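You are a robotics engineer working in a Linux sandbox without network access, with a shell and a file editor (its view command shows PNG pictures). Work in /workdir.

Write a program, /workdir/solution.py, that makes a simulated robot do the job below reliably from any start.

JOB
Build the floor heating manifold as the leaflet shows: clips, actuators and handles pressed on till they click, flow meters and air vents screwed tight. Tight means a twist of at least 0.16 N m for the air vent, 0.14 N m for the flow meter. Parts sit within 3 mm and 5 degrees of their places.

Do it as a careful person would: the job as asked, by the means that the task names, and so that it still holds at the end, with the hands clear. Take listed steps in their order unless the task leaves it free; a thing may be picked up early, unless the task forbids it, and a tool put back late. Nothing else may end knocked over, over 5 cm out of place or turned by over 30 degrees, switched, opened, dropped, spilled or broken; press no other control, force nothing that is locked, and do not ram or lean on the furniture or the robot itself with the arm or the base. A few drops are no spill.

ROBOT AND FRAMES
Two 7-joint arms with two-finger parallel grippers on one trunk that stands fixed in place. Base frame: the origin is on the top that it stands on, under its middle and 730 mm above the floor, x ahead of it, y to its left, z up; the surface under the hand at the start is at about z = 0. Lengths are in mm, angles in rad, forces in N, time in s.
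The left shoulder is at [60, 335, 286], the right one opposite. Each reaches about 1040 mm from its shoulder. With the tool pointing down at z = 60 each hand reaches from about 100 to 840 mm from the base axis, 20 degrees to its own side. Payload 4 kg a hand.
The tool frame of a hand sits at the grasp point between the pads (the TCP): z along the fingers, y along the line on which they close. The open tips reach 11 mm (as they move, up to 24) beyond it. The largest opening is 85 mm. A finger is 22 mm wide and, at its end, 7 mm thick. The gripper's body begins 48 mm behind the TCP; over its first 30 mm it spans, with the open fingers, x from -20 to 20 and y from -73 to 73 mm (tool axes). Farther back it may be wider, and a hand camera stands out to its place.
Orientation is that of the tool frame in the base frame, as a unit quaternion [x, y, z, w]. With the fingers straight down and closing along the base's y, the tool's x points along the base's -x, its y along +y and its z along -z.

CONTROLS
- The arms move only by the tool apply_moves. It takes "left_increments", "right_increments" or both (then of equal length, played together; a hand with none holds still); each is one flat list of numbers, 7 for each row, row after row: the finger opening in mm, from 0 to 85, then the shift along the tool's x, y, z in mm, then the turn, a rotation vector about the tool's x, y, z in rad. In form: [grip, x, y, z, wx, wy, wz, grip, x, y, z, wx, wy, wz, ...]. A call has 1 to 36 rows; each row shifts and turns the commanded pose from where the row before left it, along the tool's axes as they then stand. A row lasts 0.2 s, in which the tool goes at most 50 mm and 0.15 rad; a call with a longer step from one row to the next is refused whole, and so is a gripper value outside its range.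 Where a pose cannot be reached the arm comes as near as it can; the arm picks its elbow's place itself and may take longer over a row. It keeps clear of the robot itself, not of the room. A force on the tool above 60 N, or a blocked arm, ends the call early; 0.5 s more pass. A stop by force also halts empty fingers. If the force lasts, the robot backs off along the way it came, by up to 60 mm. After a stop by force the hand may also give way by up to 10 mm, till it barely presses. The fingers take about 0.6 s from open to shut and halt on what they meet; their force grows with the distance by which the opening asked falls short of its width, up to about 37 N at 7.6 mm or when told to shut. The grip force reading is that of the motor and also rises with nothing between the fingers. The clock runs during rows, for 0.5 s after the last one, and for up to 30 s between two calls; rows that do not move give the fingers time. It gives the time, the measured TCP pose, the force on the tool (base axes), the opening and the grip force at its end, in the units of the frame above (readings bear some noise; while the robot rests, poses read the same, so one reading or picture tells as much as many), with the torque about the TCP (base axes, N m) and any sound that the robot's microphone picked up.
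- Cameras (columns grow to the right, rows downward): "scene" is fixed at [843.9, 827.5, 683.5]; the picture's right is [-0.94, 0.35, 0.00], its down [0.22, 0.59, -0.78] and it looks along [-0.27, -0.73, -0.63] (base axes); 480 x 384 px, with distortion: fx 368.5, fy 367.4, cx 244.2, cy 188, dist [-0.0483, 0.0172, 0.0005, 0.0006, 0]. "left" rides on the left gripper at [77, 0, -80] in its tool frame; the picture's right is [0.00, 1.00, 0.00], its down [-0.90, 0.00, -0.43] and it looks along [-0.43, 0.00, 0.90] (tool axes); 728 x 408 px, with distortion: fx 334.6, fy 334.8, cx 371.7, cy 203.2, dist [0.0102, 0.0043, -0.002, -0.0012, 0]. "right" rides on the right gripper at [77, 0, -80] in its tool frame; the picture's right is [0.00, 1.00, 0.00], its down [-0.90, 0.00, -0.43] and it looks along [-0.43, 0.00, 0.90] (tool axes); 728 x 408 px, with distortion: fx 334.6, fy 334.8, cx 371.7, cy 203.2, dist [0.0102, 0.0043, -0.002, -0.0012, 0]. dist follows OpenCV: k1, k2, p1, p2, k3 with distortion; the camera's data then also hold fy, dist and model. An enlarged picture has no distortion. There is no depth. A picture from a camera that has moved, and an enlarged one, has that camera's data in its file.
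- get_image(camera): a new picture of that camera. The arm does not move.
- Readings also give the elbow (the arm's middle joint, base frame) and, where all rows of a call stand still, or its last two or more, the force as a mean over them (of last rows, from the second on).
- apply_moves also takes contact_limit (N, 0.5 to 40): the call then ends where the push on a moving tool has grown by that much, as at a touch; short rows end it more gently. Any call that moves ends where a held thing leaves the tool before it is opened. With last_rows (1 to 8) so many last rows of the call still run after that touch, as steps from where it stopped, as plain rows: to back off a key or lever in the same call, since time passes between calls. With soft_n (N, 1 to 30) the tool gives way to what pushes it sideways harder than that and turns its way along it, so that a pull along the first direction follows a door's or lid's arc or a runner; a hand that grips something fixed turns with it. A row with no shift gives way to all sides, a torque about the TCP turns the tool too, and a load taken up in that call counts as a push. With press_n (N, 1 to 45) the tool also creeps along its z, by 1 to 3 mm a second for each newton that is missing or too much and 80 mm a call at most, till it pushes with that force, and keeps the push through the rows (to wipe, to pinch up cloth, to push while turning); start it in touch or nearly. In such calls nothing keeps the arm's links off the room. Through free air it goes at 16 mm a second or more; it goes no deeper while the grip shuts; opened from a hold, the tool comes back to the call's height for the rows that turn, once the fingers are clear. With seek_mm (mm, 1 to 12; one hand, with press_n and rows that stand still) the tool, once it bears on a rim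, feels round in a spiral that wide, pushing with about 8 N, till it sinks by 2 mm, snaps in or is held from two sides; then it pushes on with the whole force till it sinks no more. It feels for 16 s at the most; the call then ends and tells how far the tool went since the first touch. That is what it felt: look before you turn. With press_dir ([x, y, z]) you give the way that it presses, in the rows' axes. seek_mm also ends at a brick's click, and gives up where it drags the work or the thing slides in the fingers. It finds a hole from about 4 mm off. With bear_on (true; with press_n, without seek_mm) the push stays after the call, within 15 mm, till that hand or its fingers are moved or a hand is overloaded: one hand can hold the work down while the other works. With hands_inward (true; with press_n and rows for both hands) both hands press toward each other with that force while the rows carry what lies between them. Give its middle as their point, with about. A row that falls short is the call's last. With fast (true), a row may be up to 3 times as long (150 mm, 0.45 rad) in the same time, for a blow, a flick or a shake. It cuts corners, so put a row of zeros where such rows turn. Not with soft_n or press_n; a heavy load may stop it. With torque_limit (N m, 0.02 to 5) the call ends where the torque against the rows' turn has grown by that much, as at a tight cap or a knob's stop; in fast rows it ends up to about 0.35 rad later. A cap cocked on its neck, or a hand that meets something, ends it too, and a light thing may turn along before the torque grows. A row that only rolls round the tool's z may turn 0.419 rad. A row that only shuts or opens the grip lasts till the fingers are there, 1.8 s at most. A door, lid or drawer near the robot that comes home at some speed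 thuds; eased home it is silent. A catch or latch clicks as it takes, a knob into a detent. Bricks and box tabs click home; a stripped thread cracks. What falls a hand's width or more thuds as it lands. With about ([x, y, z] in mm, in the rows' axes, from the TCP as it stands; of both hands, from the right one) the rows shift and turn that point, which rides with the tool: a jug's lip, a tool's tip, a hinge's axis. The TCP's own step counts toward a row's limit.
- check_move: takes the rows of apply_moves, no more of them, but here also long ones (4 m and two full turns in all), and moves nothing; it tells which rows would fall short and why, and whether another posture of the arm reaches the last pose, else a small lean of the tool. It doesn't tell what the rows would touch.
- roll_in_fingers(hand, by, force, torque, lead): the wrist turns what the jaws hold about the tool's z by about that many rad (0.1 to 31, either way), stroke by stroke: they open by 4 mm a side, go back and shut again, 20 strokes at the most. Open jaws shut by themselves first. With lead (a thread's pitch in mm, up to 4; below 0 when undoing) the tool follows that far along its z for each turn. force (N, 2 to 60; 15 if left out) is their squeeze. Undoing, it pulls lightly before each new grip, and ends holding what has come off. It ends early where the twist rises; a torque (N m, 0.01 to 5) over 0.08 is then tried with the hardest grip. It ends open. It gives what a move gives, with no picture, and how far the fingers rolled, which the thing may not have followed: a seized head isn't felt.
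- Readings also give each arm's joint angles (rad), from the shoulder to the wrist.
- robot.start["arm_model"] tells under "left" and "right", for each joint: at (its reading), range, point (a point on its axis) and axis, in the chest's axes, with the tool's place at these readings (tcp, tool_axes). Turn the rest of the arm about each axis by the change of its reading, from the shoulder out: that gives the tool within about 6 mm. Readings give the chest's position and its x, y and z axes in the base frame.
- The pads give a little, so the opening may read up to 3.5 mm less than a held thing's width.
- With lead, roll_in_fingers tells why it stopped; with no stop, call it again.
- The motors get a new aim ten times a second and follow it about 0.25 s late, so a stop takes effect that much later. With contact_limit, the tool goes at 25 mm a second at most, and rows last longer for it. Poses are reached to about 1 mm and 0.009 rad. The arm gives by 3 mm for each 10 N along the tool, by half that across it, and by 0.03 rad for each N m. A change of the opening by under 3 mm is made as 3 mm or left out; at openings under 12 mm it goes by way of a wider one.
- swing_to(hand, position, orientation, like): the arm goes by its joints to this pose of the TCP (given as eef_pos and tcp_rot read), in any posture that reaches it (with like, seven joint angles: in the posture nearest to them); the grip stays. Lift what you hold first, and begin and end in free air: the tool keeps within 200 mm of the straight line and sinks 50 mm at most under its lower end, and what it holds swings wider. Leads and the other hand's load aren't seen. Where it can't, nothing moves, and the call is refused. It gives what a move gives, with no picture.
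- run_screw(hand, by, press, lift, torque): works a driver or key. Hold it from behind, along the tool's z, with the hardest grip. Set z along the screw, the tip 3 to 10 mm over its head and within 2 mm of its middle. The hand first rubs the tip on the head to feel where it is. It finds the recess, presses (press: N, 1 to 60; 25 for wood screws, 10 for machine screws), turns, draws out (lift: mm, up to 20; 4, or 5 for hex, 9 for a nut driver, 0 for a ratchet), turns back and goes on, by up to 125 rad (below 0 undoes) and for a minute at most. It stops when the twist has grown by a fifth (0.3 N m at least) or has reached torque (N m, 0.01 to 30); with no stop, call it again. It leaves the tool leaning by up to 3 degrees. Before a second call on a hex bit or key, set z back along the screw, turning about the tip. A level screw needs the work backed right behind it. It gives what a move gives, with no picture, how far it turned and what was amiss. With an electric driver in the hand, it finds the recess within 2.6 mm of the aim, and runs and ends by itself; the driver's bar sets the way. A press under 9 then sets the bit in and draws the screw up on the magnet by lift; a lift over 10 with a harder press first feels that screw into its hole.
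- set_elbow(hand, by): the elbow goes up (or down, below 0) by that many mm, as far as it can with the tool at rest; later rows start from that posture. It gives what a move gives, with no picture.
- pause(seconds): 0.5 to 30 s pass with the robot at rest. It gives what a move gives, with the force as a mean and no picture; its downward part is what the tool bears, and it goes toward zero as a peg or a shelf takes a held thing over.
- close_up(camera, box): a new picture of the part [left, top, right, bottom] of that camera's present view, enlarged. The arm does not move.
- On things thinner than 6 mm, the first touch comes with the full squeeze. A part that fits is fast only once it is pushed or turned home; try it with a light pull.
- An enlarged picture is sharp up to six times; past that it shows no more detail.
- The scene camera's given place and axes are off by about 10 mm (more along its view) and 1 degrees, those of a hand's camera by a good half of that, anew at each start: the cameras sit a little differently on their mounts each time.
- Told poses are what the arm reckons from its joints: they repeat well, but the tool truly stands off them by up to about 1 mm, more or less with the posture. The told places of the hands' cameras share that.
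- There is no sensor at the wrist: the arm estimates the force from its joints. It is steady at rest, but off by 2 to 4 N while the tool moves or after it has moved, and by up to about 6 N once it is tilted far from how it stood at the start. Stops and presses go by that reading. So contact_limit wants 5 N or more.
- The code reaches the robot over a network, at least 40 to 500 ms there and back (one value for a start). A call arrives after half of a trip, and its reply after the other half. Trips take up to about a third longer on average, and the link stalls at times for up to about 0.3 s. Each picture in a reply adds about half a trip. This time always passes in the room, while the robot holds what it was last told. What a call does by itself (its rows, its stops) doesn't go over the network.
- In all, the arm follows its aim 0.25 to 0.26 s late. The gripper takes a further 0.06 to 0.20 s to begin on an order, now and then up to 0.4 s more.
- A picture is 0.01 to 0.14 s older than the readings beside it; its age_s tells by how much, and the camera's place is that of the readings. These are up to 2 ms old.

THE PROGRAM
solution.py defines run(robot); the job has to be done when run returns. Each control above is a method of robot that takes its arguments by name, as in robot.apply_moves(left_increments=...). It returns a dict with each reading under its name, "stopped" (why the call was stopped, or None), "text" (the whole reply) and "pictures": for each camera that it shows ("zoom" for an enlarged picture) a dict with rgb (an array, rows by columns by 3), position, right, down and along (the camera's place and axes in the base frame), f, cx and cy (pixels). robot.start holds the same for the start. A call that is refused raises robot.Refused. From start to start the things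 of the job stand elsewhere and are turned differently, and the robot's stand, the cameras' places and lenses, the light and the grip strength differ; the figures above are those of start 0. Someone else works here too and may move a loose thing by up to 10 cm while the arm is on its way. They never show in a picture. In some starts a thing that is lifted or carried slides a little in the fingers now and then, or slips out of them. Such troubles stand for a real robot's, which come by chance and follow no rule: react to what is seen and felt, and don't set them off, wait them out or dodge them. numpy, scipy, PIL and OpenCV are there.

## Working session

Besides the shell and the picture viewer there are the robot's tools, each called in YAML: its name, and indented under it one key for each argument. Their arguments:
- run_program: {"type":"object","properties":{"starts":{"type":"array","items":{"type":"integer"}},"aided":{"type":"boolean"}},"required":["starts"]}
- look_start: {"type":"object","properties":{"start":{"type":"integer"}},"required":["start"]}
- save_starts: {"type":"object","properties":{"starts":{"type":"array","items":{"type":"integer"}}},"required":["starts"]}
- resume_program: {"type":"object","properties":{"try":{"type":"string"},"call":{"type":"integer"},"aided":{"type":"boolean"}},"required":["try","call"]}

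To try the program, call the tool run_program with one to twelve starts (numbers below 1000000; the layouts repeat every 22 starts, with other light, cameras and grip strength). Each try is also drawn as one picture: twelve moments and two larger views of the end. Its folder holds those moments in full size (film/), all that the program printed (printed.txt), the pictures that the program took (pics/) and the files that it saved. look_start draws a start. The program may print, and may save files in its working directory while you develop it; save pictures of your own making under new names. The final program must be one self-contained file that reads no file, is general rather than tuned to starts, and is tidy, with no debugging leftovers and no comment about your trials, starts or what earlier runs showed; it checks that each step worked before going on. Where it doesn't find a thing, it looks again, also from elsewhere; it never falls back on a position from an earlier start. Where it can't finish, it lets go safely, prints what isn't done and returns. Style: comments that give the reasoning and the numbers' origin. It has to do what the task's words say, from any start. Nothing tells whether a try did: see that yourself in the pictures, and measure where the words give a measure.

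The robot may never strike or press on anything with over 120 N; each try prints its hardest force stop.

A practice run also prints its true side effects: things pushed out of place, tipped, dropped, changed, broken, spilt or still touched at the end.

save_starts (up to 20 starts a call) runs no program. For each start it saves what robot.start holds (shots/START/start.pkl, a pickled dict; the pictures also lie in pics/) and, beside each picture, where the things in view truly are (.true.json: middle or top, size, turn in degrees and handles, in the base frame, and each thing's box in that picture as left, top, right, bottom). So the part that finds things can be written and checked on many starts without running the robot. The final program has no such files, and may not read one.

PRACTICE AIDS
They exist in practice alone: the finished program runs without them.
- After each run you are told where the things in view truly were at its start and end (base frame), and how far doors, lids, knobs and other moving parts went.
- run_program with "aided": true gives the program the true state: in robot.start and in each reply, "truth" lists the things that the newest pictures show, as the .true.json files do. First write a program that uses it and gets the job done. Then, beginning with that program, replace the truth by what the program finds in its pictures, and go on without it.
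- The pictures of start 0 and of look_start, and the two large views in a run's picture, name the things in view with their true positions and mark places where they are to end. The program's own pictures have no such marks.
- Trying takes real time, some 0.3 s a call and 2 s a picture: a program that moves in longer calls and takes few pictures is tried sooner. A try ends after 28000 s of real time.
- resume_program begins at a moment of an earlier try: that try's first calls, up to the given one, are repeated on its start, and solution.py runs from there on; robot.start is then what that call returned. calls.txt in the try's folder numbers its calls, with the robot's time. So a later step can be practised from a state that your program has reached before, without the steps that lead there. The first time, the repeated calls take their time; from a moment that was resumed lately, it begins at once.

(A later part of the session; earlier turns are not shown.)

```bash
cd /workdir && cat dev/45_arm.py dev/90_dev.py
```

```text
# ---------------------------------------------------------------------------------------------
# An arm.  Its shoulder and wrist are ball joints, so its postures can be worked out directly; the
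# lengths and the joints' ranges are those of the robot's arm model.
# ---------------------------------------------------------------------------------------------

UPPER_ARM, FOREARM, HAND = 420.8, 314.4, 309.5
JOINT_RANGE = np.array([(-3.054, 3.054), (-2.199, 2.199), (-3.054, 3.054), (0.035, 2.531), (-3.054, 3.054), (-2.042, 2.042), (-3.054, 3.054)])
SWIVELS = np.radians(np.arange(-45, 61, 15))  # of the elbow, from straight up toward its own side
DOWN = turn(Y, np.pi)  # fingers down, the camera on the robot's side
UNREACHABLE = 100.0


class Stuck(Exception):
    """A move can't be made, or didn't do what it was meant to."""


class Hopeless(Exception):
    """There is no point in another attempt."""


def zyz(M):
    return np.stack([np.arctan2(M[..., 1, 2], M[..., 0, 2]), np.arccos(M[..., 2, 2].clip(-1, 1)), np.arctan2(M[..., 2, 1], -M[..., 2, 0])], axis=-1)


class Arm:
    def __init__(self, robot, side):
        self.robot, self.side = robot, side
        self.sign = 1 if side == 'left' else -1
        self.shoulder = np.array([60, 335 * self.sign, 286.0])
        self.senses = np.array([-self.sign, 1, self.sign, 1, self.sign, 1, self.sign])
        self.camera, self.grip = Camera(), 85
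        self.load = self.grasp = None  # what the fingers hold, posed in the tool's frame, and how they took it
        self.lost = None  # what last left the fingers, posed where the hand then stopped
        self.whole = None  # the last picture that wasn't enlarged
        self.to_leaflet = None  # from the base frame to that of the sheet, once it has been found
        self.shunned = []  # poses that it has failed to get to
        self.clicked = self.popped = False  # whether a catch was heard to take, or to let go, since these were cleared
        self.note(robot.start)
        self.aim = self.tool  # where the tool is taken to come to rest; the next rows build on it

    def note(self, reply):
        position, quaternion, self.joints, self.force, self.torque, self.opening = (
            np.array(reply[f'{self.side}_{name}'], float)
            for name in ('eef_pos', 'tcp_rot', 'joint angles', 'contact_force', 'ft_torque', 'opening'))
        self.tool = pose(position, Rotation.from_quat(quaternion).as_matrix())
        self.rested = False
        self.twisted = self.joints[1] < 0 or abs(self.joints[2]) > 2.2  # the shoulder has turned inside out
        if self.joints[1] < 0:  # the same place of the elbow, in the angles that postures() gives
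            self.joints[:3] = wrap(self.joints[:3] * [1, -1, 1] + [np.pi, 0, np.pi])
        self.clicked |= any(sound in str(reply.get('heard')) for sound in ('snap', 'click'))
        self.popped |= 'pop' in str(reply.get('heard'))
        return reply

    def check_hold(self, reply):
        """Raises if the load is gone, or the fingers have closed further than it lets them; the pads give by up to 3.5 mm."""
        load = self.load
        if load and (self.opening < 1.5 or 'left the tool' in str(reply['stopped'])):
            self.load, self.lost = None, Thing(load.kind, self.tool @ load.T)
            raise Stuck(f'the {load.kind.name} slipped out of the fingers')
        if load and self.opening < self.grasp.width - 3.5:
            self.grasp = dataclasses.replace(self.grasp, width=float(self.opening))
            raise Stuck(f'the {load.kind.name} has shifted in the fingers')

    @property
    def points(self):
        """The gripper with its load."""
        if self.load is None:
            return hand_points(self.grip)
        return np.vstack([hand_points(int(self.opening)), apply(self.load.T, self.load.kind.shape.skin)]).astype(np.float32)

    def reach(self, T):
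        """The line from the shoulder to the wrist."""
        return T[:3, 3] - HAND * T[:3, 2] - self.shoulder

    def postures(self, T):
        """The joint angles for each swivel and either flip of the wrist, and how awkward each is."""
        line = self.reach(T)
        span = np.linalg.norm(line)
        bend = np.arccos(np.clip((span ** 2 - UPPER_ARM ** 2 - FOREARM ** 2) / (2 * UPPER_ARM * FOREARM), -1, 0.9999))
        lift = np.arctan2(FOREARM * np.sin(bend), UPPER_ARM + FOREARM * np.cos(bend))
        line = line / span
        up = unit(Z - line[2] * line)
        across = np.outer(np.cos(SWIVELS), up) + np.outer(np.sin(SWIVELS), self.sign * np.cross(up, line))
        hinge = np.cross(across, line)
        upper, fore = (np.stack([np.sin(a) * line - np.cos(a) * across, hinge, np.cos(a) * line + np.sin(a) * across], axis=2)
                       for a in (lift, lift - bend))
        arm = np.column_stack([zyz(upper), np.full(len(SWIVELS), bend)])
        wrist = zyz(fore.transpose(0, 2, 1) @ T[:3, :3] * [-1, -1, 1])
        joints = np.vstack([np.hstack([arm, w]) for w in (wrist, wrap(wrist * [1, -1, 1] + [np.pi, 0, np.pi]))]) * self.senses
        spare = np.minimum(joints - JOINT_RANGE[:, 0], JOINT_RANGE[:, 1] - joints).min(1)
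        awkward = 5 * np.maximum(0.4 - spare, 0) + 0.4 * np.abs(np.tile(SWIVELS, 2) - 0.15)
        awkward += 0.8 * (joints[:, 5] < 0) + 5 * np.maximum(0.35 - np.abs(joints[:, 5]), 0)  # a flipped or a straight wrist
        awkward += np.interp(np.pi / 2 - np.arcsin(line[2]) - lift, (0, 0.2), (5, 0))  # an upright upper arm may twist the shoulder
        awkward += 10 * sum(np.linalg.norm(self.reach(W) - span * line) < 50 and W[:3, 0] @ T[:3, 0] > 0.9 for W in self.shunned)
        # The links are 90 mm thick, and the arm picks its elbow's swivel itself.  It halts with them 125 mm from the mast's axis.
        elbows = self.shoulder + UPPER_ARM * upper[np.abs(SWIVELS - 0.15) < 0.45, :, 2]
        links = np.linspace(self.shoulder + [[0 * line], [span * line]], elbows, 12)
        awkward += np.interp(np.linalg.norm(links[:, :, 1:, :2] - MAST, axis=3).min(), (139, 140, 190), (UNREACHABLE, 3, 0))
        if self.to_leaflet is not None:
            links = apply(self.to_leaflet, links)
            awkward += np.interp(np.linalg.norm(links - links.clip(*SHEET), axis=3).min(), (57, 58, 85), (UNREACHABLE, 3, 0))
        return joints, awkward + UNREACHABLE * (spare < 0.1)

    def posture(self, *poses):
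        """The easiest posture at the first of some poses from which rows reach the others, and its cost."""
        joints, awkward = map(np.array, zip(*map(self.postures, poses)))
        costs = awkward.max(0) + UNREACHABLE * (np.abs(joints - joints[0]).max((0, 2)) > 1.5)
        return joints[0, costs.argmin()], costs.min()

    def cost(self, *poses):
        return self.posture(*poses)[1]

    def tool_at(self, joints):
        q = joints * self.senses
        T = shift(*self.shoulder) @ pose(R=Rotation.from_euler('ZYZ', q[:3]).as_matrix()) @ shift(z=UPPER_ARM) @ turn(Y, q[3])
        return T @ shift(z=FOREARM) @ pose(R=Rotation.from_euler('ZYZ', q[4:] + [0, 0, np.pi]).as_matrix()) @ shift(z=HAND)

    def is_at(self, T, mm):
        way = inv(self.tool) @ T
        return np.linalg.norm(way[:3, 3]) < mm and np.linalg.norm(rotvec(way)) < mm / 100

    def fly(self, relief, T, *later):
        """Goes to a pose, in a posture that also suits the later ones; over things, if they are in the way."""
        goal, cost = self.posture(T, *later)
        if cost >= UNREACHABLE:
            raise Stuck('a pose is out of reach')
        # Rows are quicker than a swing, but they can't flip the wrist or right the shoulder, and they leave the elbow to the arm.
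        if goal[5] * self.joints[5] > 0 and not self.twisted:
            self.follow(self.load and self.low_way(relief, T, goal) or self.high_way(relief, T, goal))
            if self.is_at(T, 8) and not self.twisted and (cost < 1.2 or self.load or np.abs(self.joints - goal).max() < 0.2):
                return
        self.swing(relief, T, goal)
        self.follow(self.high_way(relief, T, goal))
        if not self.is_at(T, 8):
            self.aim = self.tool
            self.shunned.append(T)
            raise Stuck('a flight fell short')

    def arc(self, A, a, B, b, count=None):
        """The tool's poses as the joints go evenly from a to b, bent so that they begin at A and end at B."""
        poses = [self.tool_at(q) for q in np.linspace(a, b, count or int(np.abs(a - b).max() / 0.02) + 2)]
        bends = np.linspace(*([*D[:3, 3], *rotvec(D)] for D in (inv(poses[0]) @ A, inv(poses[-1]) @ B)), len(poses))
        return [W @ nudge(bend) for W, bend in zip(poses, bends)]

    def lifted(self, T, joints, height):
        """A pose that much higher, drawn in or out where the arm needs it, and a posture for it like the given one."""
        if height < 5:
            return T, joints
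        inward = unit((self.shoulder - T[:3, 3]) * [1, 1, 0])
        poses = [shift(*(d * inward + height * Z)) @ T for d in (0, 40, -40, 80, -80, 130)]
        q, awkward = map(np.array, zip(*map(self.postures, poses)))
        i, k = np.unravel_index((awkward + np.abs(q - joints).sum(2) + np.arange(len(poses))[:, None]).argmin(), awkward.shape)
        return poses[i], q[i, k]

    def high_way(self, relief, T, goal):
        """Legs of poses that lead to a goal: directly, or else up, over and down, no higher than need be."""
        if self.is_at(T, 2):
            return []
        points, ways = self.points, []
        start = raised(self.aim, depth + 14) if (depth := relief.rise(self.aim, points)) > -3 else self.aim
        most = max(-12, *(relief.rise(W, points) + 3 for W in (start, T)))
        for more in (-np.inf, 8, 40, 90, 160, 250):
            level = max(start[2, 3], T[2, 3]) + more
            (A, a), (B, b) = (self.lifted(W, q, level - W[2, 3]) for W, q in ((start, self.joints), (T, goal)))
            legs = [straight(start, A), self.arc(A, a, B, b), straight(B, T)]
            if all(relief.rise(W, points) < most for leg in legs for W in leg[::2]):
                ways.append((max(map(self.cost, legs[1][::6])), [straight(self.aim, start), *legs]))
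                if ways[-1][0] < max(self.cost(start), self.cost(T)) + 3:
                    break
        if not ways:
            self.shunned.append(T)
            raise Stuck('there is no free way')
        return min(ways, key=lambda way: way[0])[1]

    def low_way(self, relief, T, goal):
        """Legs that take the load just clear of what lies below, along the track where a fall would do least harm.

        The hand turns as it would if the joints went straight to the goal, but not in the first and last
        30 mm; what it has no time for on the way it does at the safest point.  None if the arm can't follow.
        """
        bench, middle, points = relief.bench, self.load.middle, self.points
        turns = self.arc(self.aim, self.joints, T, goal, 400)
        span = max(690, *(np.linalg.norm(self.reach(W)) for W in (self.aim, T)))  # the elbow stays bent by 0.7 rad
        least = int(np.abs(goal - self.joints).max() / 0.025) + 14

        def along(track, stride):
            """The risk of a track, and every so many of the tool's poses along it."""
            halt = bench.peril(track).argmin()
            track = np.insert(track, [halt] * (least - len(track)), track[halt], axis=0)
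            steps = np.arange(0, len(track), stride)
            poses = [turns[int(np.interp(i, (6, len(track) - 7), (0, len(turns) - 1)))] for i in steps]
            poses = [self.drawn_in(shift(*point - apply(W, middle)) @ W, point, span) for point, W in zip(track[steps], poses)]
            # Where the load was taken, all is known to a mm or two, so the margin starts small.
            heights = np.array([W[2, 3] + relief.rise(W, points, 2 + i) + 10 for i, W in zip(steps, poses)])
            heights[[0, -1]] = np.maximum(heights[[0, -1]], (self.aim[2, 3], T[2, 3]))
            heights = (heights - 4 * np.abs(steps - steps[:, None])).max(1)  # gentle slopes, which the lagging arm keeps to
            poses = [raised(W, z - W[2, 3]) for W, z in zip(poses, heights)]
            falls = np.array([apply(W, middle)[2] for W in poses]) - MAT_TOP
            return stride * (1 + bench.peril(track[steps]) * falls).sum(), poses

        worst = max(self.cost(self.aim), self.cost(T)) + 2
        for track in sorted(bench.tracks(apply(self.aim, middle), apply(T, middle)), key=lambda track: along(track, 3)[0])[:20]:
            poses, joints = along(track, 1)[1], self.joints
            for W in poses[::3]:
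                options, awkward = self.postures(W)
                best = (np.abs(options - joints).sum(1) + awkward).argmin()
                if awkward[best] > worst or np.abs(options[best] - joints).max() > 0.7:
                    break
                joints = options[best]
            else:
                return [straight(self.aim, poses[0]), poses, straight(poses[-1], T)]
        return None

    def drawn_in(self, T, pivot, span):
        """A pose tipped about a point till the wrist is about within a span of the shoulder."""
        line = self.reach(T)
        lever = np.cross(unit(line), self.shoulder + line - pivot)
        angle = np.clip((np.linalg.norm(line) - span) / np.linalg.norm(lever), 0, 0.5)
        return shift(*pivot) @ turn(unit(lever), angle) @ shift(*-pivot) @ T

    def follow(self, legs):
        """Goes by rows along legs of poses that lie close together."""
        mm, rad = (22, 0.11) if self.load else (48, 0.145)  # a load goes gently, so that it isn't flung if it slips
        poses = [self.aim]
        for leg in legs:
            for W, after in zip(leg, leg[1:]):
                step = inv(poses[-1]) @ after
                if np.linalg.norm(step[:3, 3]) > mm or np.linalg.norm(rotvec(step)) > rad:
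                    poses.append(W)
            if not np.allclose(leg[-1], leg[0], atol=0.01):
                poses += [leg[-1]] * 2  # the still row keeps the lagging arm from cutting the corner
        if len(poses) > 1:
            self.trace(poses[1:] + poses[-1:])
            self.rested = True

    def trace(self, poses, **options):
        """Goes through some poses, a row to each."""
        for i in range(0, len(poses), 36):
            steps = [inv(A) @ B for A, B in zip([self.aim] + poses[i:], poses[i:i + 36])]
            self.aim = poses[i + len(steps) - 1]
            stopped = self.play([[*step[:3, 3], *rotvec(step)] for step in steps], **options)['stopped']
            if stopped:
                raise Stuck(f'a move was stopped: {stopped}')

    def swing(self, relief, T, goal):
        """Goes by the joints to a posture like the goal, high over its pose, if the robot agrees to."""
        points = self.points
        for clearance in (60, 130, 200, 300):  # a swing is refused close to things
            (A, a), (B, b) = (self.lifted(W, q, relief.rise(W, points) + clearance) for W, q in ((self.aim, self.joints), (T, goal)))
            if all(relief.rise(W, points) < -30 for W in self.arc(A, a, B, b)[::2]):
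                self.follow(self.high_way(relief, A, a))
                with contextlib.suppress(self.robot.Refused):
                    # Short pieces keep the tool near their straight line, as swing_to asks.
                    for q in np.linspace(self.joints, b, int(np.abs(self.joints - b)[:6].max() / 0.8) + 2)[1:]:
                        W = self.tool_at(q)
                        reply = self.note(self.robot.swing_to(hand=self.side, position=W[:3, 3].tolist(), like=q.tolist(),
                                                              orientation=Rotation.from_matrix(W[:3, :3]).as_quat().tolist()))
                        self.aim = self.tool
                        self.check_hold(reply)
                    return

    def play(self, rows, **options):
        flat = [float(x) for row in rows for x in (self.grip, *row)]
        try:
            reply = self.note(self.robot.apply_moves(**{f'{self.side}_increments': flat}, **options))
        except self.robot.Refused as why:
            self.aim = self.tool
            raise Stuck(f'a move was refused: {why}')
        if reply['stopped'] or 'press_n' in options:
            self.aim = self.tool
        self.check_hold(reply)
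        return reply

    def slide(self, T, step=20, **options):
        """Goes straight to a pose in rows of step mm; tells whether it got there without a stop."""
        way = inv(self.aim) @ T
        count = min(36, int(max(np.linalg.norm(way[:3, 3]) / step, np.linalg.norm(rotvec(way)) / 0.05)) + 1)
        twist = rotvec(way) / count
        self.aim = T
        stopped = self.play([(*turn(twist, -i)[:3, :3] @ way[:3, 3] / count, *twist) for i in range(count)], **options)['stopped']
        if not stopped and not self.is_at(T, 8):
            self.aim = self.tool
            self.shunned.append(T)
            raise Stuck('a move fell short')
        return not stopped

    def stay(self, rows, **options):
        return self.play(np.zeros((rows, 6)), **options)

    def roll(self, angle, **options):
        """Turns what the fingers hold, stroke by stroke; gives how far, and whether that ended at the torque asked for."""
        reply = self.note(self.robot.roll_in_fingers(hand=self.side, by=angle, force=20, **options))
        self.aim = self.tool
        return float(reply['fingers rolled']), 'torque' in str(reply['stopped'])

    def fingers(self, opening):
        if opening != self.grip:
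            self.grip = opening
            self.stay(1)

    def look(self, point=None, size=None):
        """A picture; with a point, an enlarged one that shows about size mm round it."""
        if not self.rested:  # the arm lags its aim, and a picture lags the readings
            self.stay(1)
            self.rested = True
        self.aim = self.tool  # long moves leave it a few mm off, as the tool's turn is told to 0.002 rad only
        if point is None:
            self.whole = View(self.robot.get_image(camera=self.side)['pictures'][self.side], self.camera, self.tool[:3, 3], self.opening)
            return self.whole
        limits, q = np.array(self.whole.rgba.shape[1::-1]), apply(inv(self.tool @ self.camera.mount), point)
        half = limits / 2 * np.clip(size * self.whole.f / q[2] / limits[1], 1 / 6, 1)
        middle = np.clip(self.whole.pixels(q), half, limits - half)
        reply = self.robot.close_up(camera=self.side, box=[int(x) for x in (*(middle - half), *(middle + half))])
        return View(reply['pictures']['zoom'], self.camera, self.tool[:3, 3], self.opening, 0.9 * q[2])
# ======== development harness ========
import pickle, time, traceback
np.set_printoptions(precision=1, suppress=True, linewidth=200)
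LOG = open('log.txt', 'w', buffering=1); CALLS = [0]; VIEWS = []; JOB = [None]; LAST = [85]; PICS = [0]
BEGUN = time.time(); TIMES = {}
_print = print
def log(*a): _print(*a, file=LOG)
def print(*a): log('!! #%d' % CALLS[0], *a)
KINDS = {k.name: k for k in [*LOOSE, *BARS.values(), PLATE, WOODWORK, LEAFLET, TRUNK]}
def pack(ts): return [(t.kind.name, t.T.tolist(), float(t.quality)) for t in ts]
def unpack(ts):
    out = []
    for n, T, q in ts:
        out.append(Thing(KINDS[n], np.array(T))); out[-1].quality = q
    return out
def desc(t):
    b = JOB[0].bench
    return '%s%s t%d q%.2f' % (t.kind.name, b.local(t.middle) if b else '', np.degrees(t.tilt), t.quality)
class Spy:
    def __init__(s, r): s.r = r; s.start = r.start; s.Refused = r.Refused
    def __getattr__(s, name):
        def call(**kw):
            if time.time() - BEGUN > CAP: raise TimeUp()
            CALLS[0] += 1
            t0 = time.time()
            try: d = getattr(s.r, name)(**kw); TIMES[name] = TIMES.get(name, 0) + time.time() - t0
            except s.Refused as e:
                a = JOB[0].arms[kw.get('hand') == 'right']; CALLS[0] -= 1
                log('   REFUSED', name, e, a.joints.round(2).tolist(), np.round(kw.get('like', 0), 2).tolist(), a.tool[:3, 3], np.array(kw.get('position', 0))); raise
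            TIMES['sim'] = d.get('clock', TIMES.get('sim', 0))
            side = kw.get('hand') or ('left' if 'left_increments' in kw else 'right' if 'right_increments' in kw else None)
            opts = {k: v for k, v in kw.items() if k not in ('left_increments', 'right_increments', 'hand', 'position', 'orientation', 'like')}
            shut = name == 'apply_moves' and len(kw[side + '_increments']) == 7 and kw[side + '_increments'][0] == 0 and not any(kw[side + '_increments'])
            if side and ((opts and opts != {'contact_limit': 8}) or d['stopped'] or d.get('heard') or (shut and LAST[0] != 0)):
                b = JOB[0].bench; p = np.array(d[side + '_eef_pos'])
                extra = ' | '.join(l for l in d['text'].split('\n') if not l.startswith(('left', 'right', 'clock', 'chest', 'truth')))
                extra = 'STOP' if 'force on the tool changed' in extra and 'heard' not in extra else extra[:420]
                log('   #%d' % CALLS[0], name[:5], side[0], opts, b.local(p) if b else p, 'F', np.array(d[side + '_contact_force']), 'Mz %.2f' % d[side + '_ft_torque'][2], 'w', d[side + '_opening'], extra)
            if name == 'apply_moves': LAST[0] = kw[side + '_increments'][0]
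            return d
        return call
def wrap_method(cls, name, before=None, after=None):
    f = getattr(cls, name)
    def g(*a, **k):
        if before: before(*a, **k)
        r = f(*a, **k)
        if after: after(r, *a, **k)
        return r
    setattr(cls, name, g)
def state(j):
    b = j.bench
    return dict(cams=[(a.camera.mount.tolist(), a.camera.mat.tolist()) for a in j.arms], grips=[a.grip for a in j.arms], busy=[j.arms.index(a) for a in j.busy],
                furniture=pack(b.furniture), bars={c: pack([t]) for c, t in b.bars.items()}, fitted=pack(b.fitted), loose=pack(b.loose),
                bars_to_do=list(j.bars_to_do), to_do=[SEATS.index(s) for s in j.to_do], calls=CALLS[0],
                loads=[a.load and (pack([a.load]), (a.grasp.tool.tolist(), a.grasp.width, a.grasp.opening)) for a in j.arms])
def restore(j, S):
    for a, (m, mat), g, l in zip(j.arms, S['cams'], S['grips'], S['loads']):
        a.camera.mount, a.camera.mat, a.grip = np.array(m), np.array(mat), g
        if l: a.load = unpack(l[0])[0]; a.grasp = Grasp(np.array(l[1][0]), *l[1][1:])
    j.busy = [j.arms[i] for i in S['busy']]; f = unpack(S['furniture']); j.bench = b = Bench(f[0]); b.furniture = f; b.woodwork = f[1]
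    b.bars = {c: unpack(t)[0] for c, t in S['bars'].items()}
    for t in b.bars.values(): t.checked = True
    b.fitted = unpack(S['fitted']); b.loose = unpack(S['loose'])
    j.bars_to_do = S['bars_to_do']; b.reserved = b.reserved if j.bars_to_do else ((-280, 220), (LANE, 130)); j.to_do = [SEATS[i] for i in S['to_do']]; CALLS[0] = S['calls']
    for a in j.arms: a.to_leaflet = inv(f[-1].T @ turn(X, SHEET_SLOPE))
    for a in j.arms: a.whole = View(j.robot.get_image(camera=a.side)['pictures'][a.side], a.camera, a.tool[:3, 3], a.opening)
def checkpoint(j, what):
    log('== #%d %s (cpu %.0f, pics %d, %.0f s, sim %.0f)' % (CALLS[0], what, time.process_time(), PICS[0], time.time() - BEGUN, TIMES.get('sim', 0)))
    with open('states.txt', 'a') as f: f.write(repr(state(j)) + '\n')
def saw(v, arm, *a, **k):
    PICS[0] += 1; v.tag = CALLS[0]
    with open('views.pkl', 'ab') as f:
        pickle.dump(dict(tag=v.tag, side=arm.side, tool=v.tool, opening=float(v.opening), f=v.f, centre=v.centre, scale=v.scale, mount=arm.camera.mount, mat=arm.camera.mat,
                         png=cv2.imencode('.png', v.rgba)[1].tobytes()), f)
def record(what, views, things, **more):
    with open('fits.pkl', 'ab') as f: pickle.dump(dict(what=what, tags=[v.tag for v in views], things=pack(things), **more), f)
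wrap_method(Arm, 'look', after=saw)
wrap_method(Job, 'survey', after=lambda r, j: log('survey', j.bench.frame[:3, 3], '%.1f' % np.degrees(yaw_of(j.bench.frame)), [desc(t) for t in [*j.bench.bars.values(), j.bench.furniture[-1]]], '\n  ' + '; '.join(map(desc, j.bench.loose))))
wrap_method(Job, 'lay_bar', before=lambda j, c: checkpoint(j, 'bar ' + c))
wrap_method(Job, 'fetch', before=lambda j, s: checkpoint(j, 'fetch %s' % s))
wrap_method(Job, 'mount', before=lambda j, a, s: checkpoint(j, 'mount %s' % s))
def updated(r, j, views, centre, radius, *a):
    near = [t for t in j.bench.loose if np.linalg.norm((t.middle - centre)[:2]) < radius]
    record('update', views, near, centre=centre)
    if radius < 200: log('  #%d update' % CALLS[0], j.bench.local(centre)[:2], '; '.join(map(desc, sorted(near, key=lambda t: np.linalg.norm(t.middle - centre)))))
wrap_method(Job, 'update', after=updated)
wrap_method(Job, 'grip', before=lambda j, a, t, g, *_: log('  take', a.side[0], desc(t), 'w%d/%d c%.1f lean %d z %.1f' % (g.width, g.opening, g.cost, np.degrees(angle_between((t.T @ g.tool)[:3, 2], -Z)) * np.sign((t.T @ g.tool)[2, 0]), (t.T @ g.tool)[2, 3])))
wrap_method(Job, 'put_down', before=lambda j, a, T, **_: log('  put', j.bench.local(T[:3, 3]), 'lean %d' % (np.degrees(angle_between(T[:3, 2], -Z)) * np.sign(T[2, 0])), 'tilt %d' % np.degrees(Thing(a.load.kind, T @ a.load.T).tilt)))
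_refine = refine
def refine(thing, views, others=(), **o):
    T0 = thing.T; m0 = thing.middle; q = _refine(thing, views, others, **o)
    if len(views) == 1 and 'doubt' in o:
        inhand = np.allclose(views[0].tool, np.eye(4)); K = np.eye(4) if inhand else JOB[0].bench.frame
        record('hand' if inhand else 'one', views, [thing], before=T0)
        log('   #%d %s %s q%.2f' % (CALLS[0], 'hand' if inhand else 'see', thing.kind.name, q), (thing.middle - m0) @ K[:3, :3], np.degrees(rotvec(thing.T @ inv(T0))))
    return q
def local_seat(T, j, view, seat, part):
    record('one', [view], [Thing(j.carrier(seat)[0].kind, T @ inv(j.carrier(seat)[1]))]); log('   #%d local bar' % CALLS[0], (T - j.home(seat))[:3, 3] @ j.bench.frame[:3, :3])
wrap_method(Job, 'seat_in', after=local_seat)
wrap_method(Arm, 'swing', before=lambda a, route: log('   swing', a.side[0], *route))
wrap_method(Arm, 'low_way', after=lambda r, a, relief, T, goal, via: log('   low_way', *([len(r[1]), 'top %.0f' % max(apply(W, a.load.middle)[2] for W in r[1])] if r else ['NONE', a.joints, goal]), [JOB[0].bench.local(p)[:2].round().tolist() for p in via]))
wrap_method(Job, 'seek', before=lambda j, a, T, gap: log('   high %.1f' % (a.tool[2, 3] - T[2, 3])))
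wrap_method(Job, 'on_seat', after=lambda r, j, s, views: (log('   on_seat', desc(r)), record('update', views, [r])))
_find_bar = find_bar
def find_bar(colour, views, *a):
    t = _find_bar(colour, views, *a); record('update', views, [t])
    log('   #%d find_bar' % CALLS[0], desc(t), np.degrees(Rotation.from_matrix((inv(JOB[0].bench.frame) @ t.T)[:3, :3]).as_euler('xyz'))); return t
def run(robot):
    j = JOB[0] = Job(Spy(robot))
    try:
        if RESUME: restore(j, RESUME)
        EXTRA(j)
    except Exception:
        log(''.join(l for l in traceback.format_exc().splitlines(True) if l.startswith('  File') or not l.startswith(' '))[-900:])
    import resource; log('== end #%d cpu %.0f pics %d' % (CALLS[0], time.process_time(), PICS[0]), {k: int(v) for k, v in TIMES.items()}, resource.getrusage(0).ru_maxrss // 1000, 'MB')
CAP = 150 * 60
class TimeUp(Exception): pass
def EXTRA(j):
    try: j.work()
    except (Stuck, Hopeless) as e: print('GAVE UP', e)
    j.leave(); log('LEFT', [str(s) for s in j.to_do])
RESUME = None
```

```bash
cd /workdir && cat dev/50_plan.py
```

```text
# ---------------------------------------------------------------------------------------------
# Planning.  A part is fitted with a grip from straight above.  One that lies is first stood up: it
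# is taken with the hand leaning one way, and put down with the hand leaning the other way.
# ---------------------------------------------------------------------------------------------

@dataclasses.dataclass
class Grasp:
    tool: np.ndarray  # in the part's frame
    width: float
    opening: int
    cost: float = 0.0
    up: np.ndarray = None  # the part's direction that points up once it is put down
    slack: float = 3.2  # how far from that width the fingers may halt


def top_grasps(kind, up=Z):
    """The grasps with which a part is fitted; best are those that close along the level while up points up."""
    height, width, opening = kind.hold
    tools = [shift(z=height) @ turn(Z, a) @ DOWN for a in np.arange(0, 2 * np.pi, np.pi / (12 if kind.fold == ROUND else 1))]
    return sorted((Grasp(tool, width, opening, 3 * abs(up @ tool[:3, 1])) for tool in tools), key=lambda grasp: grasp.cost)


def bar_grasps(bar):
    """Grasps across a bar's tube, best at its balance, which the valve puts 28 mm off its middle.

    They are best deep, so that a bar that slides down stays between the fingers, and square to the
    tube; but the closing fingers square up a bar that lies rolled by up to 0.6 rad against them.
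    """
    roll = np.arctan2(bar.T[2, 1], bar.T[2, 2])
    return sorted((Grasp(TUBE @ shift(x) @ turn(X, off) @ shift(z=height) @ turn(Z, a) @ DOWN, 30, opening,
                         abs(x + 28) / 15 + height / 20 + 5 * abs(off) + 2 * abs(roll + off) + opening / 60, slack=13)
                   for x in (-28, -46, -10) for off in np.arange(-4, 5) * 0.15 if abs(roll + off) < 0.9
                   for height in (-3, 3, 10, 17, 21) for opening in (52, 66, 82) for a in (0, np.pi)), key=lambda grasp: grasp.cost)


def lowest(corners, directions):
    return (corners @ np.transpose(directions)).min(0)


def turning_grasps(thing, ups, ground):
    """Grasps that clear the ground both as a part lies now and with one of ups pointing up."""
    kind, now, found = thing.kind, thing.T[2, :3], []
    floors = lowest(kind.shape.corners, ups)
    sideways, deep = np.meshgrid(np.arange(-12, 13, 4), np.arange(-8, 25, 1.0), indexing='ij')
    for line, width, patch in kind.pinches:
        slope, tip, opening = abs(line @ now), tip_of(width), int(width) + 16
        if slope > 0.65:
            continue
        hand = np.vstack([box_corners(boxes).reshape(-1, 3) for boxes in (finger_boxes(width), finger_boxes(opening))]
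                         + [box_corners(HAND_BOXES + [[-6] * 3, [6] * 3]).reshape(-1, 3)])
        for y, lean in itertools.product((line, -line), np.radians(np.arange(-65, 66, 5))):
            z = apply(turn(y, lean), unit((line @ now) * line - now))
            R = np.column_stack([np.cross(y, z), y, z])
            tilts, slopes = np.arccos(np.clip(-ups @ z, -1, 1)), np.abs(ups @ y)
            k = (tilts + 2 * slopes).argmin()
            if tilts[k] > 1.2 or slopes[k] > 0.3:
                continue
            # The pads are 22 wide and 37 long, and a part is safe only 1 mm within their rim.
            places = patch.mean(0) + sideways[..., None] * R[:, 0] + (deep[..., None] - tip) * z
            on_pad = (patch - places[..., None, :]) @ R
            held = (np.abs(on_pad[..., 0]) < 10) & (np.abs(on_pad[..., 2] - tip + 18.5) < 17.5)
            spread = np.hypot(*(np.where(held, on_pad[..., i], -99).max(2) - np.where(held, on_pad[..., i], 99).min(2) for i in (0, 2)))
            spread *= held.any(2)
            centre = (held @ patch) / np.maximum(held.sum(2), 1)[..., None]
            clear = np.minimum(places @ now + lowest(hand, [now @ R]) + thing.T[2, 3] - ground,
                               places @ ups[k] + lowest(hand, [ups[k] @ R]) - floors[k])
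            costs = (0.25 * np.maximum(14 - spread, 0) + 0.03 * np.abs(sideways) + 0.4 * np.maximum(3.5 - clear, 0)
                     + 0.03 * np.linalg.norm(centre - kind.shape.middle, axis=2)
                     + 0.1 * np.maximum(np.where(held, on_pad[..., 2], 99).min(2) - tip + 9, 0)
                     + UNREACHABLE * ((spread < 5) | (clear < HEADROOM + 0.1)))
            costs += 8 / width + 3 * (slope + slopes[k]) + 2 * sum(max(a - 0.5, 0) ** 2 for a in (abs(lean), tilts[k]))
            # Shallower grasps than the best are kept as well, for where something is in the fingers' way.
            found += [Grasp(pose(places[i, j], R), width, opening, costs[i, j], ups[k])
                      for i, best in enumerate(costs.argmin(1)) for j in range(best, -1, -2) if costs[i, j] < UNREACHABLE]
    return sorted(found, key=lambda grasp: grasp.cost)


def rough_grasps(thing, frame):
    """Grasps along any level line, for a part in a tight place; it may turn between the closing fingers."""
    found = []
    for yaw, lean in itertools.product(np.radians(np.arange(0, 360, 15)), np.radians(np.arange(-30, 31, 10))):
        tool = inv(thing.T) @ pose(thing.middle, frame[:3, :3]) @ turn(Z, yaw) @ turn(Y, lean) @ DOWN
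        skin = apply(inv(tool), thing.kind.shape.skin)
        for sideways in (0, -6, 6, -12, 12):
            strip = skin[np.abs(skin[:, 0] - sideways) < 13]
            for deep in range(18, -12, -3):  # how far past the part's middle the pads reach
                held = strip[strip[:, 2] < deep + 2]
                if len(held) < 20 or held[:, 2].min() > deep - 5 or np.ptp(held[:, 1]) < 0.9 * np.ptp(strip[:, 1]):
                    break
                low, high = held[:, 1].min(), held[:, 1].max()
                a, b = held[held[:, 1] < low + 1][:, ::2], held[held[:, 1] > high - 1][:, ::2]  # where the pads touch it
                askew = np.maximum(a.min(0) - b.max(0), b.min(0) - a.max(0)).clip(0).sum() / (high - low)
                width = 4 * int((high - low) / 4 + 1)
                cost = 4 * askew + abs(sideways) / 10 + 2 * lean ** 2 + max(6 - deep, 0) / 4
                found.append(Grasp(tool @ shift(sideways, (low + high) / 2, deep - tip_of(width)), width, width + 14, cost, slack=width - 2))
    return sorted(found, key=lambda grasp: grasp.cost)


def only_pads_touch(kind, grasp):
    """Whether the rest of a part keeps clear of the closing fingers and of the palm."""
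    boxes = np.vstack([finger_boxes(w) for w in (grasp.width + 2, grasp.opening)] + [HAND_BOXES]) + [[-2, 0, -2], [2, 0, 2]]
    q = apply(inv(grasp.tool), kind.shape.skin)[:, None]
    return not ((q > boxes[:, 0]) & (q < boxes[:, 1])).all(2).any()


def crowding(room):
    """The cost of a margin: parts are placed to about a mm, so 2 mm is the least that will do."""
    return np.interp(room, [0, 2, 4, 6, 9], [UNREACHABLE, 2.5, 0.9, 0.3, 0])


class Planner:
    """Ways to take one thing and to put it down, among the others as they now stand."""

    def __init__(self, bench, arms, thing):
        self.bench, self.arms, self.thing = bench, arms, thing
        self.others = Relief(bench, bench.besides(thing))
        self.all = Relief(bench, bench.besides(thing) + [thing])
        self.way_out = bench.way_out(thing)

    def free(self, grasps):
        """Yields the grasps with room for the open and the closed fingers, at a narrower opening if need be."""
        for first in range(0, len(grasps), 200):
            found = []
            for width, opening in {(grasp.width, grasp.opening) for grasp in grasps[first:first + 200]}:
                group = [grasp for grasp in grasps[first:first + 200] if (grasp.width, grasp.opening) == (width, opening)]
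                poses = np.array([self.thing.T @ grasp.tool for grasp in group])
                shut = self.others.room(poses, hand_points(int(width)))
                if self.way_out[:3, 3].any():
                    shut = np.minimum(shut, self.others.room(self.way_out @ poses, hand_points(int(width))))
                for size in (opening, opening - 6):
                    room = np.minimum(shut, self.all.room(poses, hand_points(size)))
                    found += [dataclasses.replace(grasp, opening=size, cost=grasp.cost + cost)
                              for grasp, cost in zip(group, crowding(room)) if cost < UNREACHABLE]
            yield from sorted(found, key=lambda grasp: grasp.cost)

    def picks(self, grasps, also=lambda arm, grasp: 0):
        """(cost, arm, grasp) for the best grasps that an arm can reach, best first."""
        found, easy = [], {}
        for grasp in grasps:
            way = grasp.tool[:3, :3].tobytes()
            if way not in easy:
                easy[way] = [arm for arm in self.arms if arm.cost(self.thing.T @ grasp.tool) < UNREACHABLE]
        for grasp in self.free([grasp for grasp in grasps if easy[grasp.tool[:3, :3].tobytes()]]):
            if only_pads_touch(self.thing.kind, grasp):
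                T = self.thing.T @ grasp.tool
                for arm in easy[grasp.tool[:3, :3].tobytes()]:
                    cost = grasp.cost + arm.cost(raised(T, 60), T) + also(arm, grasp)
                    found += [(cost, arm, grasp)] * bool(cost < UNREACHABLE)
            if len(found) >= 150:
                break
        return sorted(found, key=lambda pick: pick[0])

    def spots(self, arm, toward):
        """(cost, point) for free places on level ground, well within reach and on the way to a point."""
        bench = self.bench
        points = apply(bench.frame, [(x, y, 0) for x in range(-560, 440, 20) for y in range(-220, 200, 20)])
        on_mat, near_mat = (bench.within(points, MAT, margin) for margin in (32, -32))
        points[:, 2] = MAT_TOP * on_mat
        room, reach = self.others.elbow_room(points), np.linalg.norm((points - arm.shoulder)[:, :2], axis=1)
        way = sum(np.linalg.norm((points - end)[:, :2], axis=1) for end in (self.thing.middle, toward))
        costs = way / 200 + np.maximum(75 - room, 0) / 12 + np.maximum(np.abs(reach - 480) - 100, 0) / 40
        costs += 2.0 * ~on_mat + 0.6 * ~bench.within(points, MAT, 60)  # what slips or topples there may roll off the table
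        costs[(near_mat & ~on_mat) | (room < 42) | bench.within(points, bench.reserved)] = UNREACHABLE
        best = []
        for i in np.argsort(costs):
            if costs[i] < UNREACHABLE and len(best) < 14 and all(np.linalg.norm(points[i] - p) > 35 for _, p in best):
                best.append((costs[i], points[i]))
        return best

    def put_downs(self, arm, grasp, spots, worst=UNREACHABLE):
        """The best tool pose to let go at, with the grasp's side up, and its cost; that of taking it again is worst at most."""
        kind = self.thing.kind
        rest = tip_onto(grasp.up, Z) @ shift(*-kind.shape.middle)
        hand = np.vstack([hand_points(int(grasp.width)), hand_points(grasp.opening)])
        rest = raised(rest, -min(apply(rest, kind.shape.corners)[:, 2].min(), apply(rest @ grasp.tool, hand)[:, 2].min() - HEADROOM - 0.05))
        yaws = np.radians(np.arange(0, 360, 15))
        poses = np.concatenate([level_poses(point, yaws) @ rest for _, point in spots])
        tools = poses @ grasp.tool
        costs = np.repeat([cost for cost, _ in spots], len(yaws)) + 2 * crowding(self.others.room(tools, hand_points(grasp.opening)) - 3)
        picked = arm.posture(self.thing.T @ grasp.tool)[0]
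        for i in np.flatnonzero(costs < UNREACHABLE):
            joints, cost = arm.posture(tools[i])
            costs[i] += cost + 0.15 * np.abs(joints - picked).sum() + 3 * (joints[5] * picked[5] < 0)  # a flip takes a high swing
        if grasp.up[2] < 0.9:
            costs[costs < UNREACHABLE] += self.taking_again(Thing(kind, rest), poses[costs < UNREACHABLE], worst)
        for i in np.argsort(costs)[:20]:
            if costs[i] < UNREACHABLE and arm.cost(raised(tools[i], 60), tools[i]) < UNREACHABLE:
                return tools[i], costs[i]
        return None, UNREACHABLE

    def taking_again(self, lying, poses, worst):
        """For poses in which a part lies one and the same way, the cost of the grasp that has to follow."""
        kind, up = lying.kind, lying.T[2, :3]
        costs, tried = np.full(len(poses), worst, float), []
        for grasp in top_grasps(kind, up) if (kind.ready @ up).max() > 0.99 else turning_grasps(lying, kind.ready, 0):
            if len(poses) and len(tried) < 6 and not any(np.allclose(R, grasp.tool[:3, :3]) for R in tried) and only_pads_touch(kind, grasp):
                tried.append(grasp.tool[:3, :3])
                tools = poses @ grasp.tool
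                more = grasp.cost + crowding(self.others.room(tools, hand_points(grasp.opening)) - 3)
                for i in np.flatnonzero(more < costs):
                    costs[i] = min(costs[i], more[i] + min(arm.cost(tools[i]) for arm in self.arms))
        return costs

    def move(self, ups, toward):
        """(cost, arm, grasp, tool pose to let go at) that leaves the thing on a free place with one of ups up."""
        ground = self.bench.ground(apply(self.thing.T, self.thing.kind.shape.corners)).min()
        picks = self.picks(turning_grasps(self.thing, ups, ground))
        spots = {arm: self.spots(arm, toward) for arm in self.arms}
        plans, tried = [], []
        for cost, arm, grasp in picks:
            if spots[arm] and len(plans) < 3 and len(tried) < 12 and not any(a is arm and np.allclose(R, grasp.tool[:3, :3]) for a, R in tried):
                tried.append((arm, grasp.tool[:3, :3]))
                T, more = self.put_downs(arm, grasp, spots[arm])
                plans += [(cost + more, arm, grasp, T)] * bool(more < UNREACHABLE)
        return min(plans, key=lambda plan: plan[0], default=None)

    def next_move(self, toward):
        """The move that stands the thing up, or else one that lays it where that is easier."""
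        stand = self.move(self.thing.kind.ready, toward)
        if stand and stand[0] < 10:
            return stand
        lay = self.move(self.thing.kind.sides, toward)
        return lay if lay and (not stand or lay[0] + 4 < stand[0]) else stand

    def rough_move(self, _):
        """A move that only gets the thing out; where it is put down is left open."""
        return next((pick + (None,) for pick in self.picks(rough_grasps(self.thing, self.bench.frame))), None)


def sight(point, distance, yaw, lean=(0, 0, 0)):
    """The tool's pose from which the camera looks straight at a point."""
    return shift(*point) @ turn(lean) @ turn(Z, yaw) @ DOWN @ shift(*-apply(Camera.TOLD, distance * Z))


def viewpoints(arm, relief, point, distance, yaws):
    """(cost, pose) from which an arm can look at a point; it leans in or out where it has to."""
    outward, found = np.cross(unit((point - arm.shoulder) * [1, 1, 0]), Z), []
    for yaw in yaws:
        for lean in (0, 0.2, -0.2, 0.4, -0.4, 0.6, -0.6, 0.8):
            for back in (0, 40, 80, 140, 200):
                T = sight(point, distance + back, yaw, lean * outward)
                if relief.rise(T, hand_points(85)) < -25:
                    cramped = max(130 - TRUNK.shape.gap(T[None, :3, 3])[0], 0)  # the camera swings 100 mm wide as the hand turns
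                    cost = arm.cost(T) + 2 * abs(lean) + back / 80 + cramped / 15
                    found += [(cost, T)] * bool(cost < UNREACHABLE)
                    break
    return found
```

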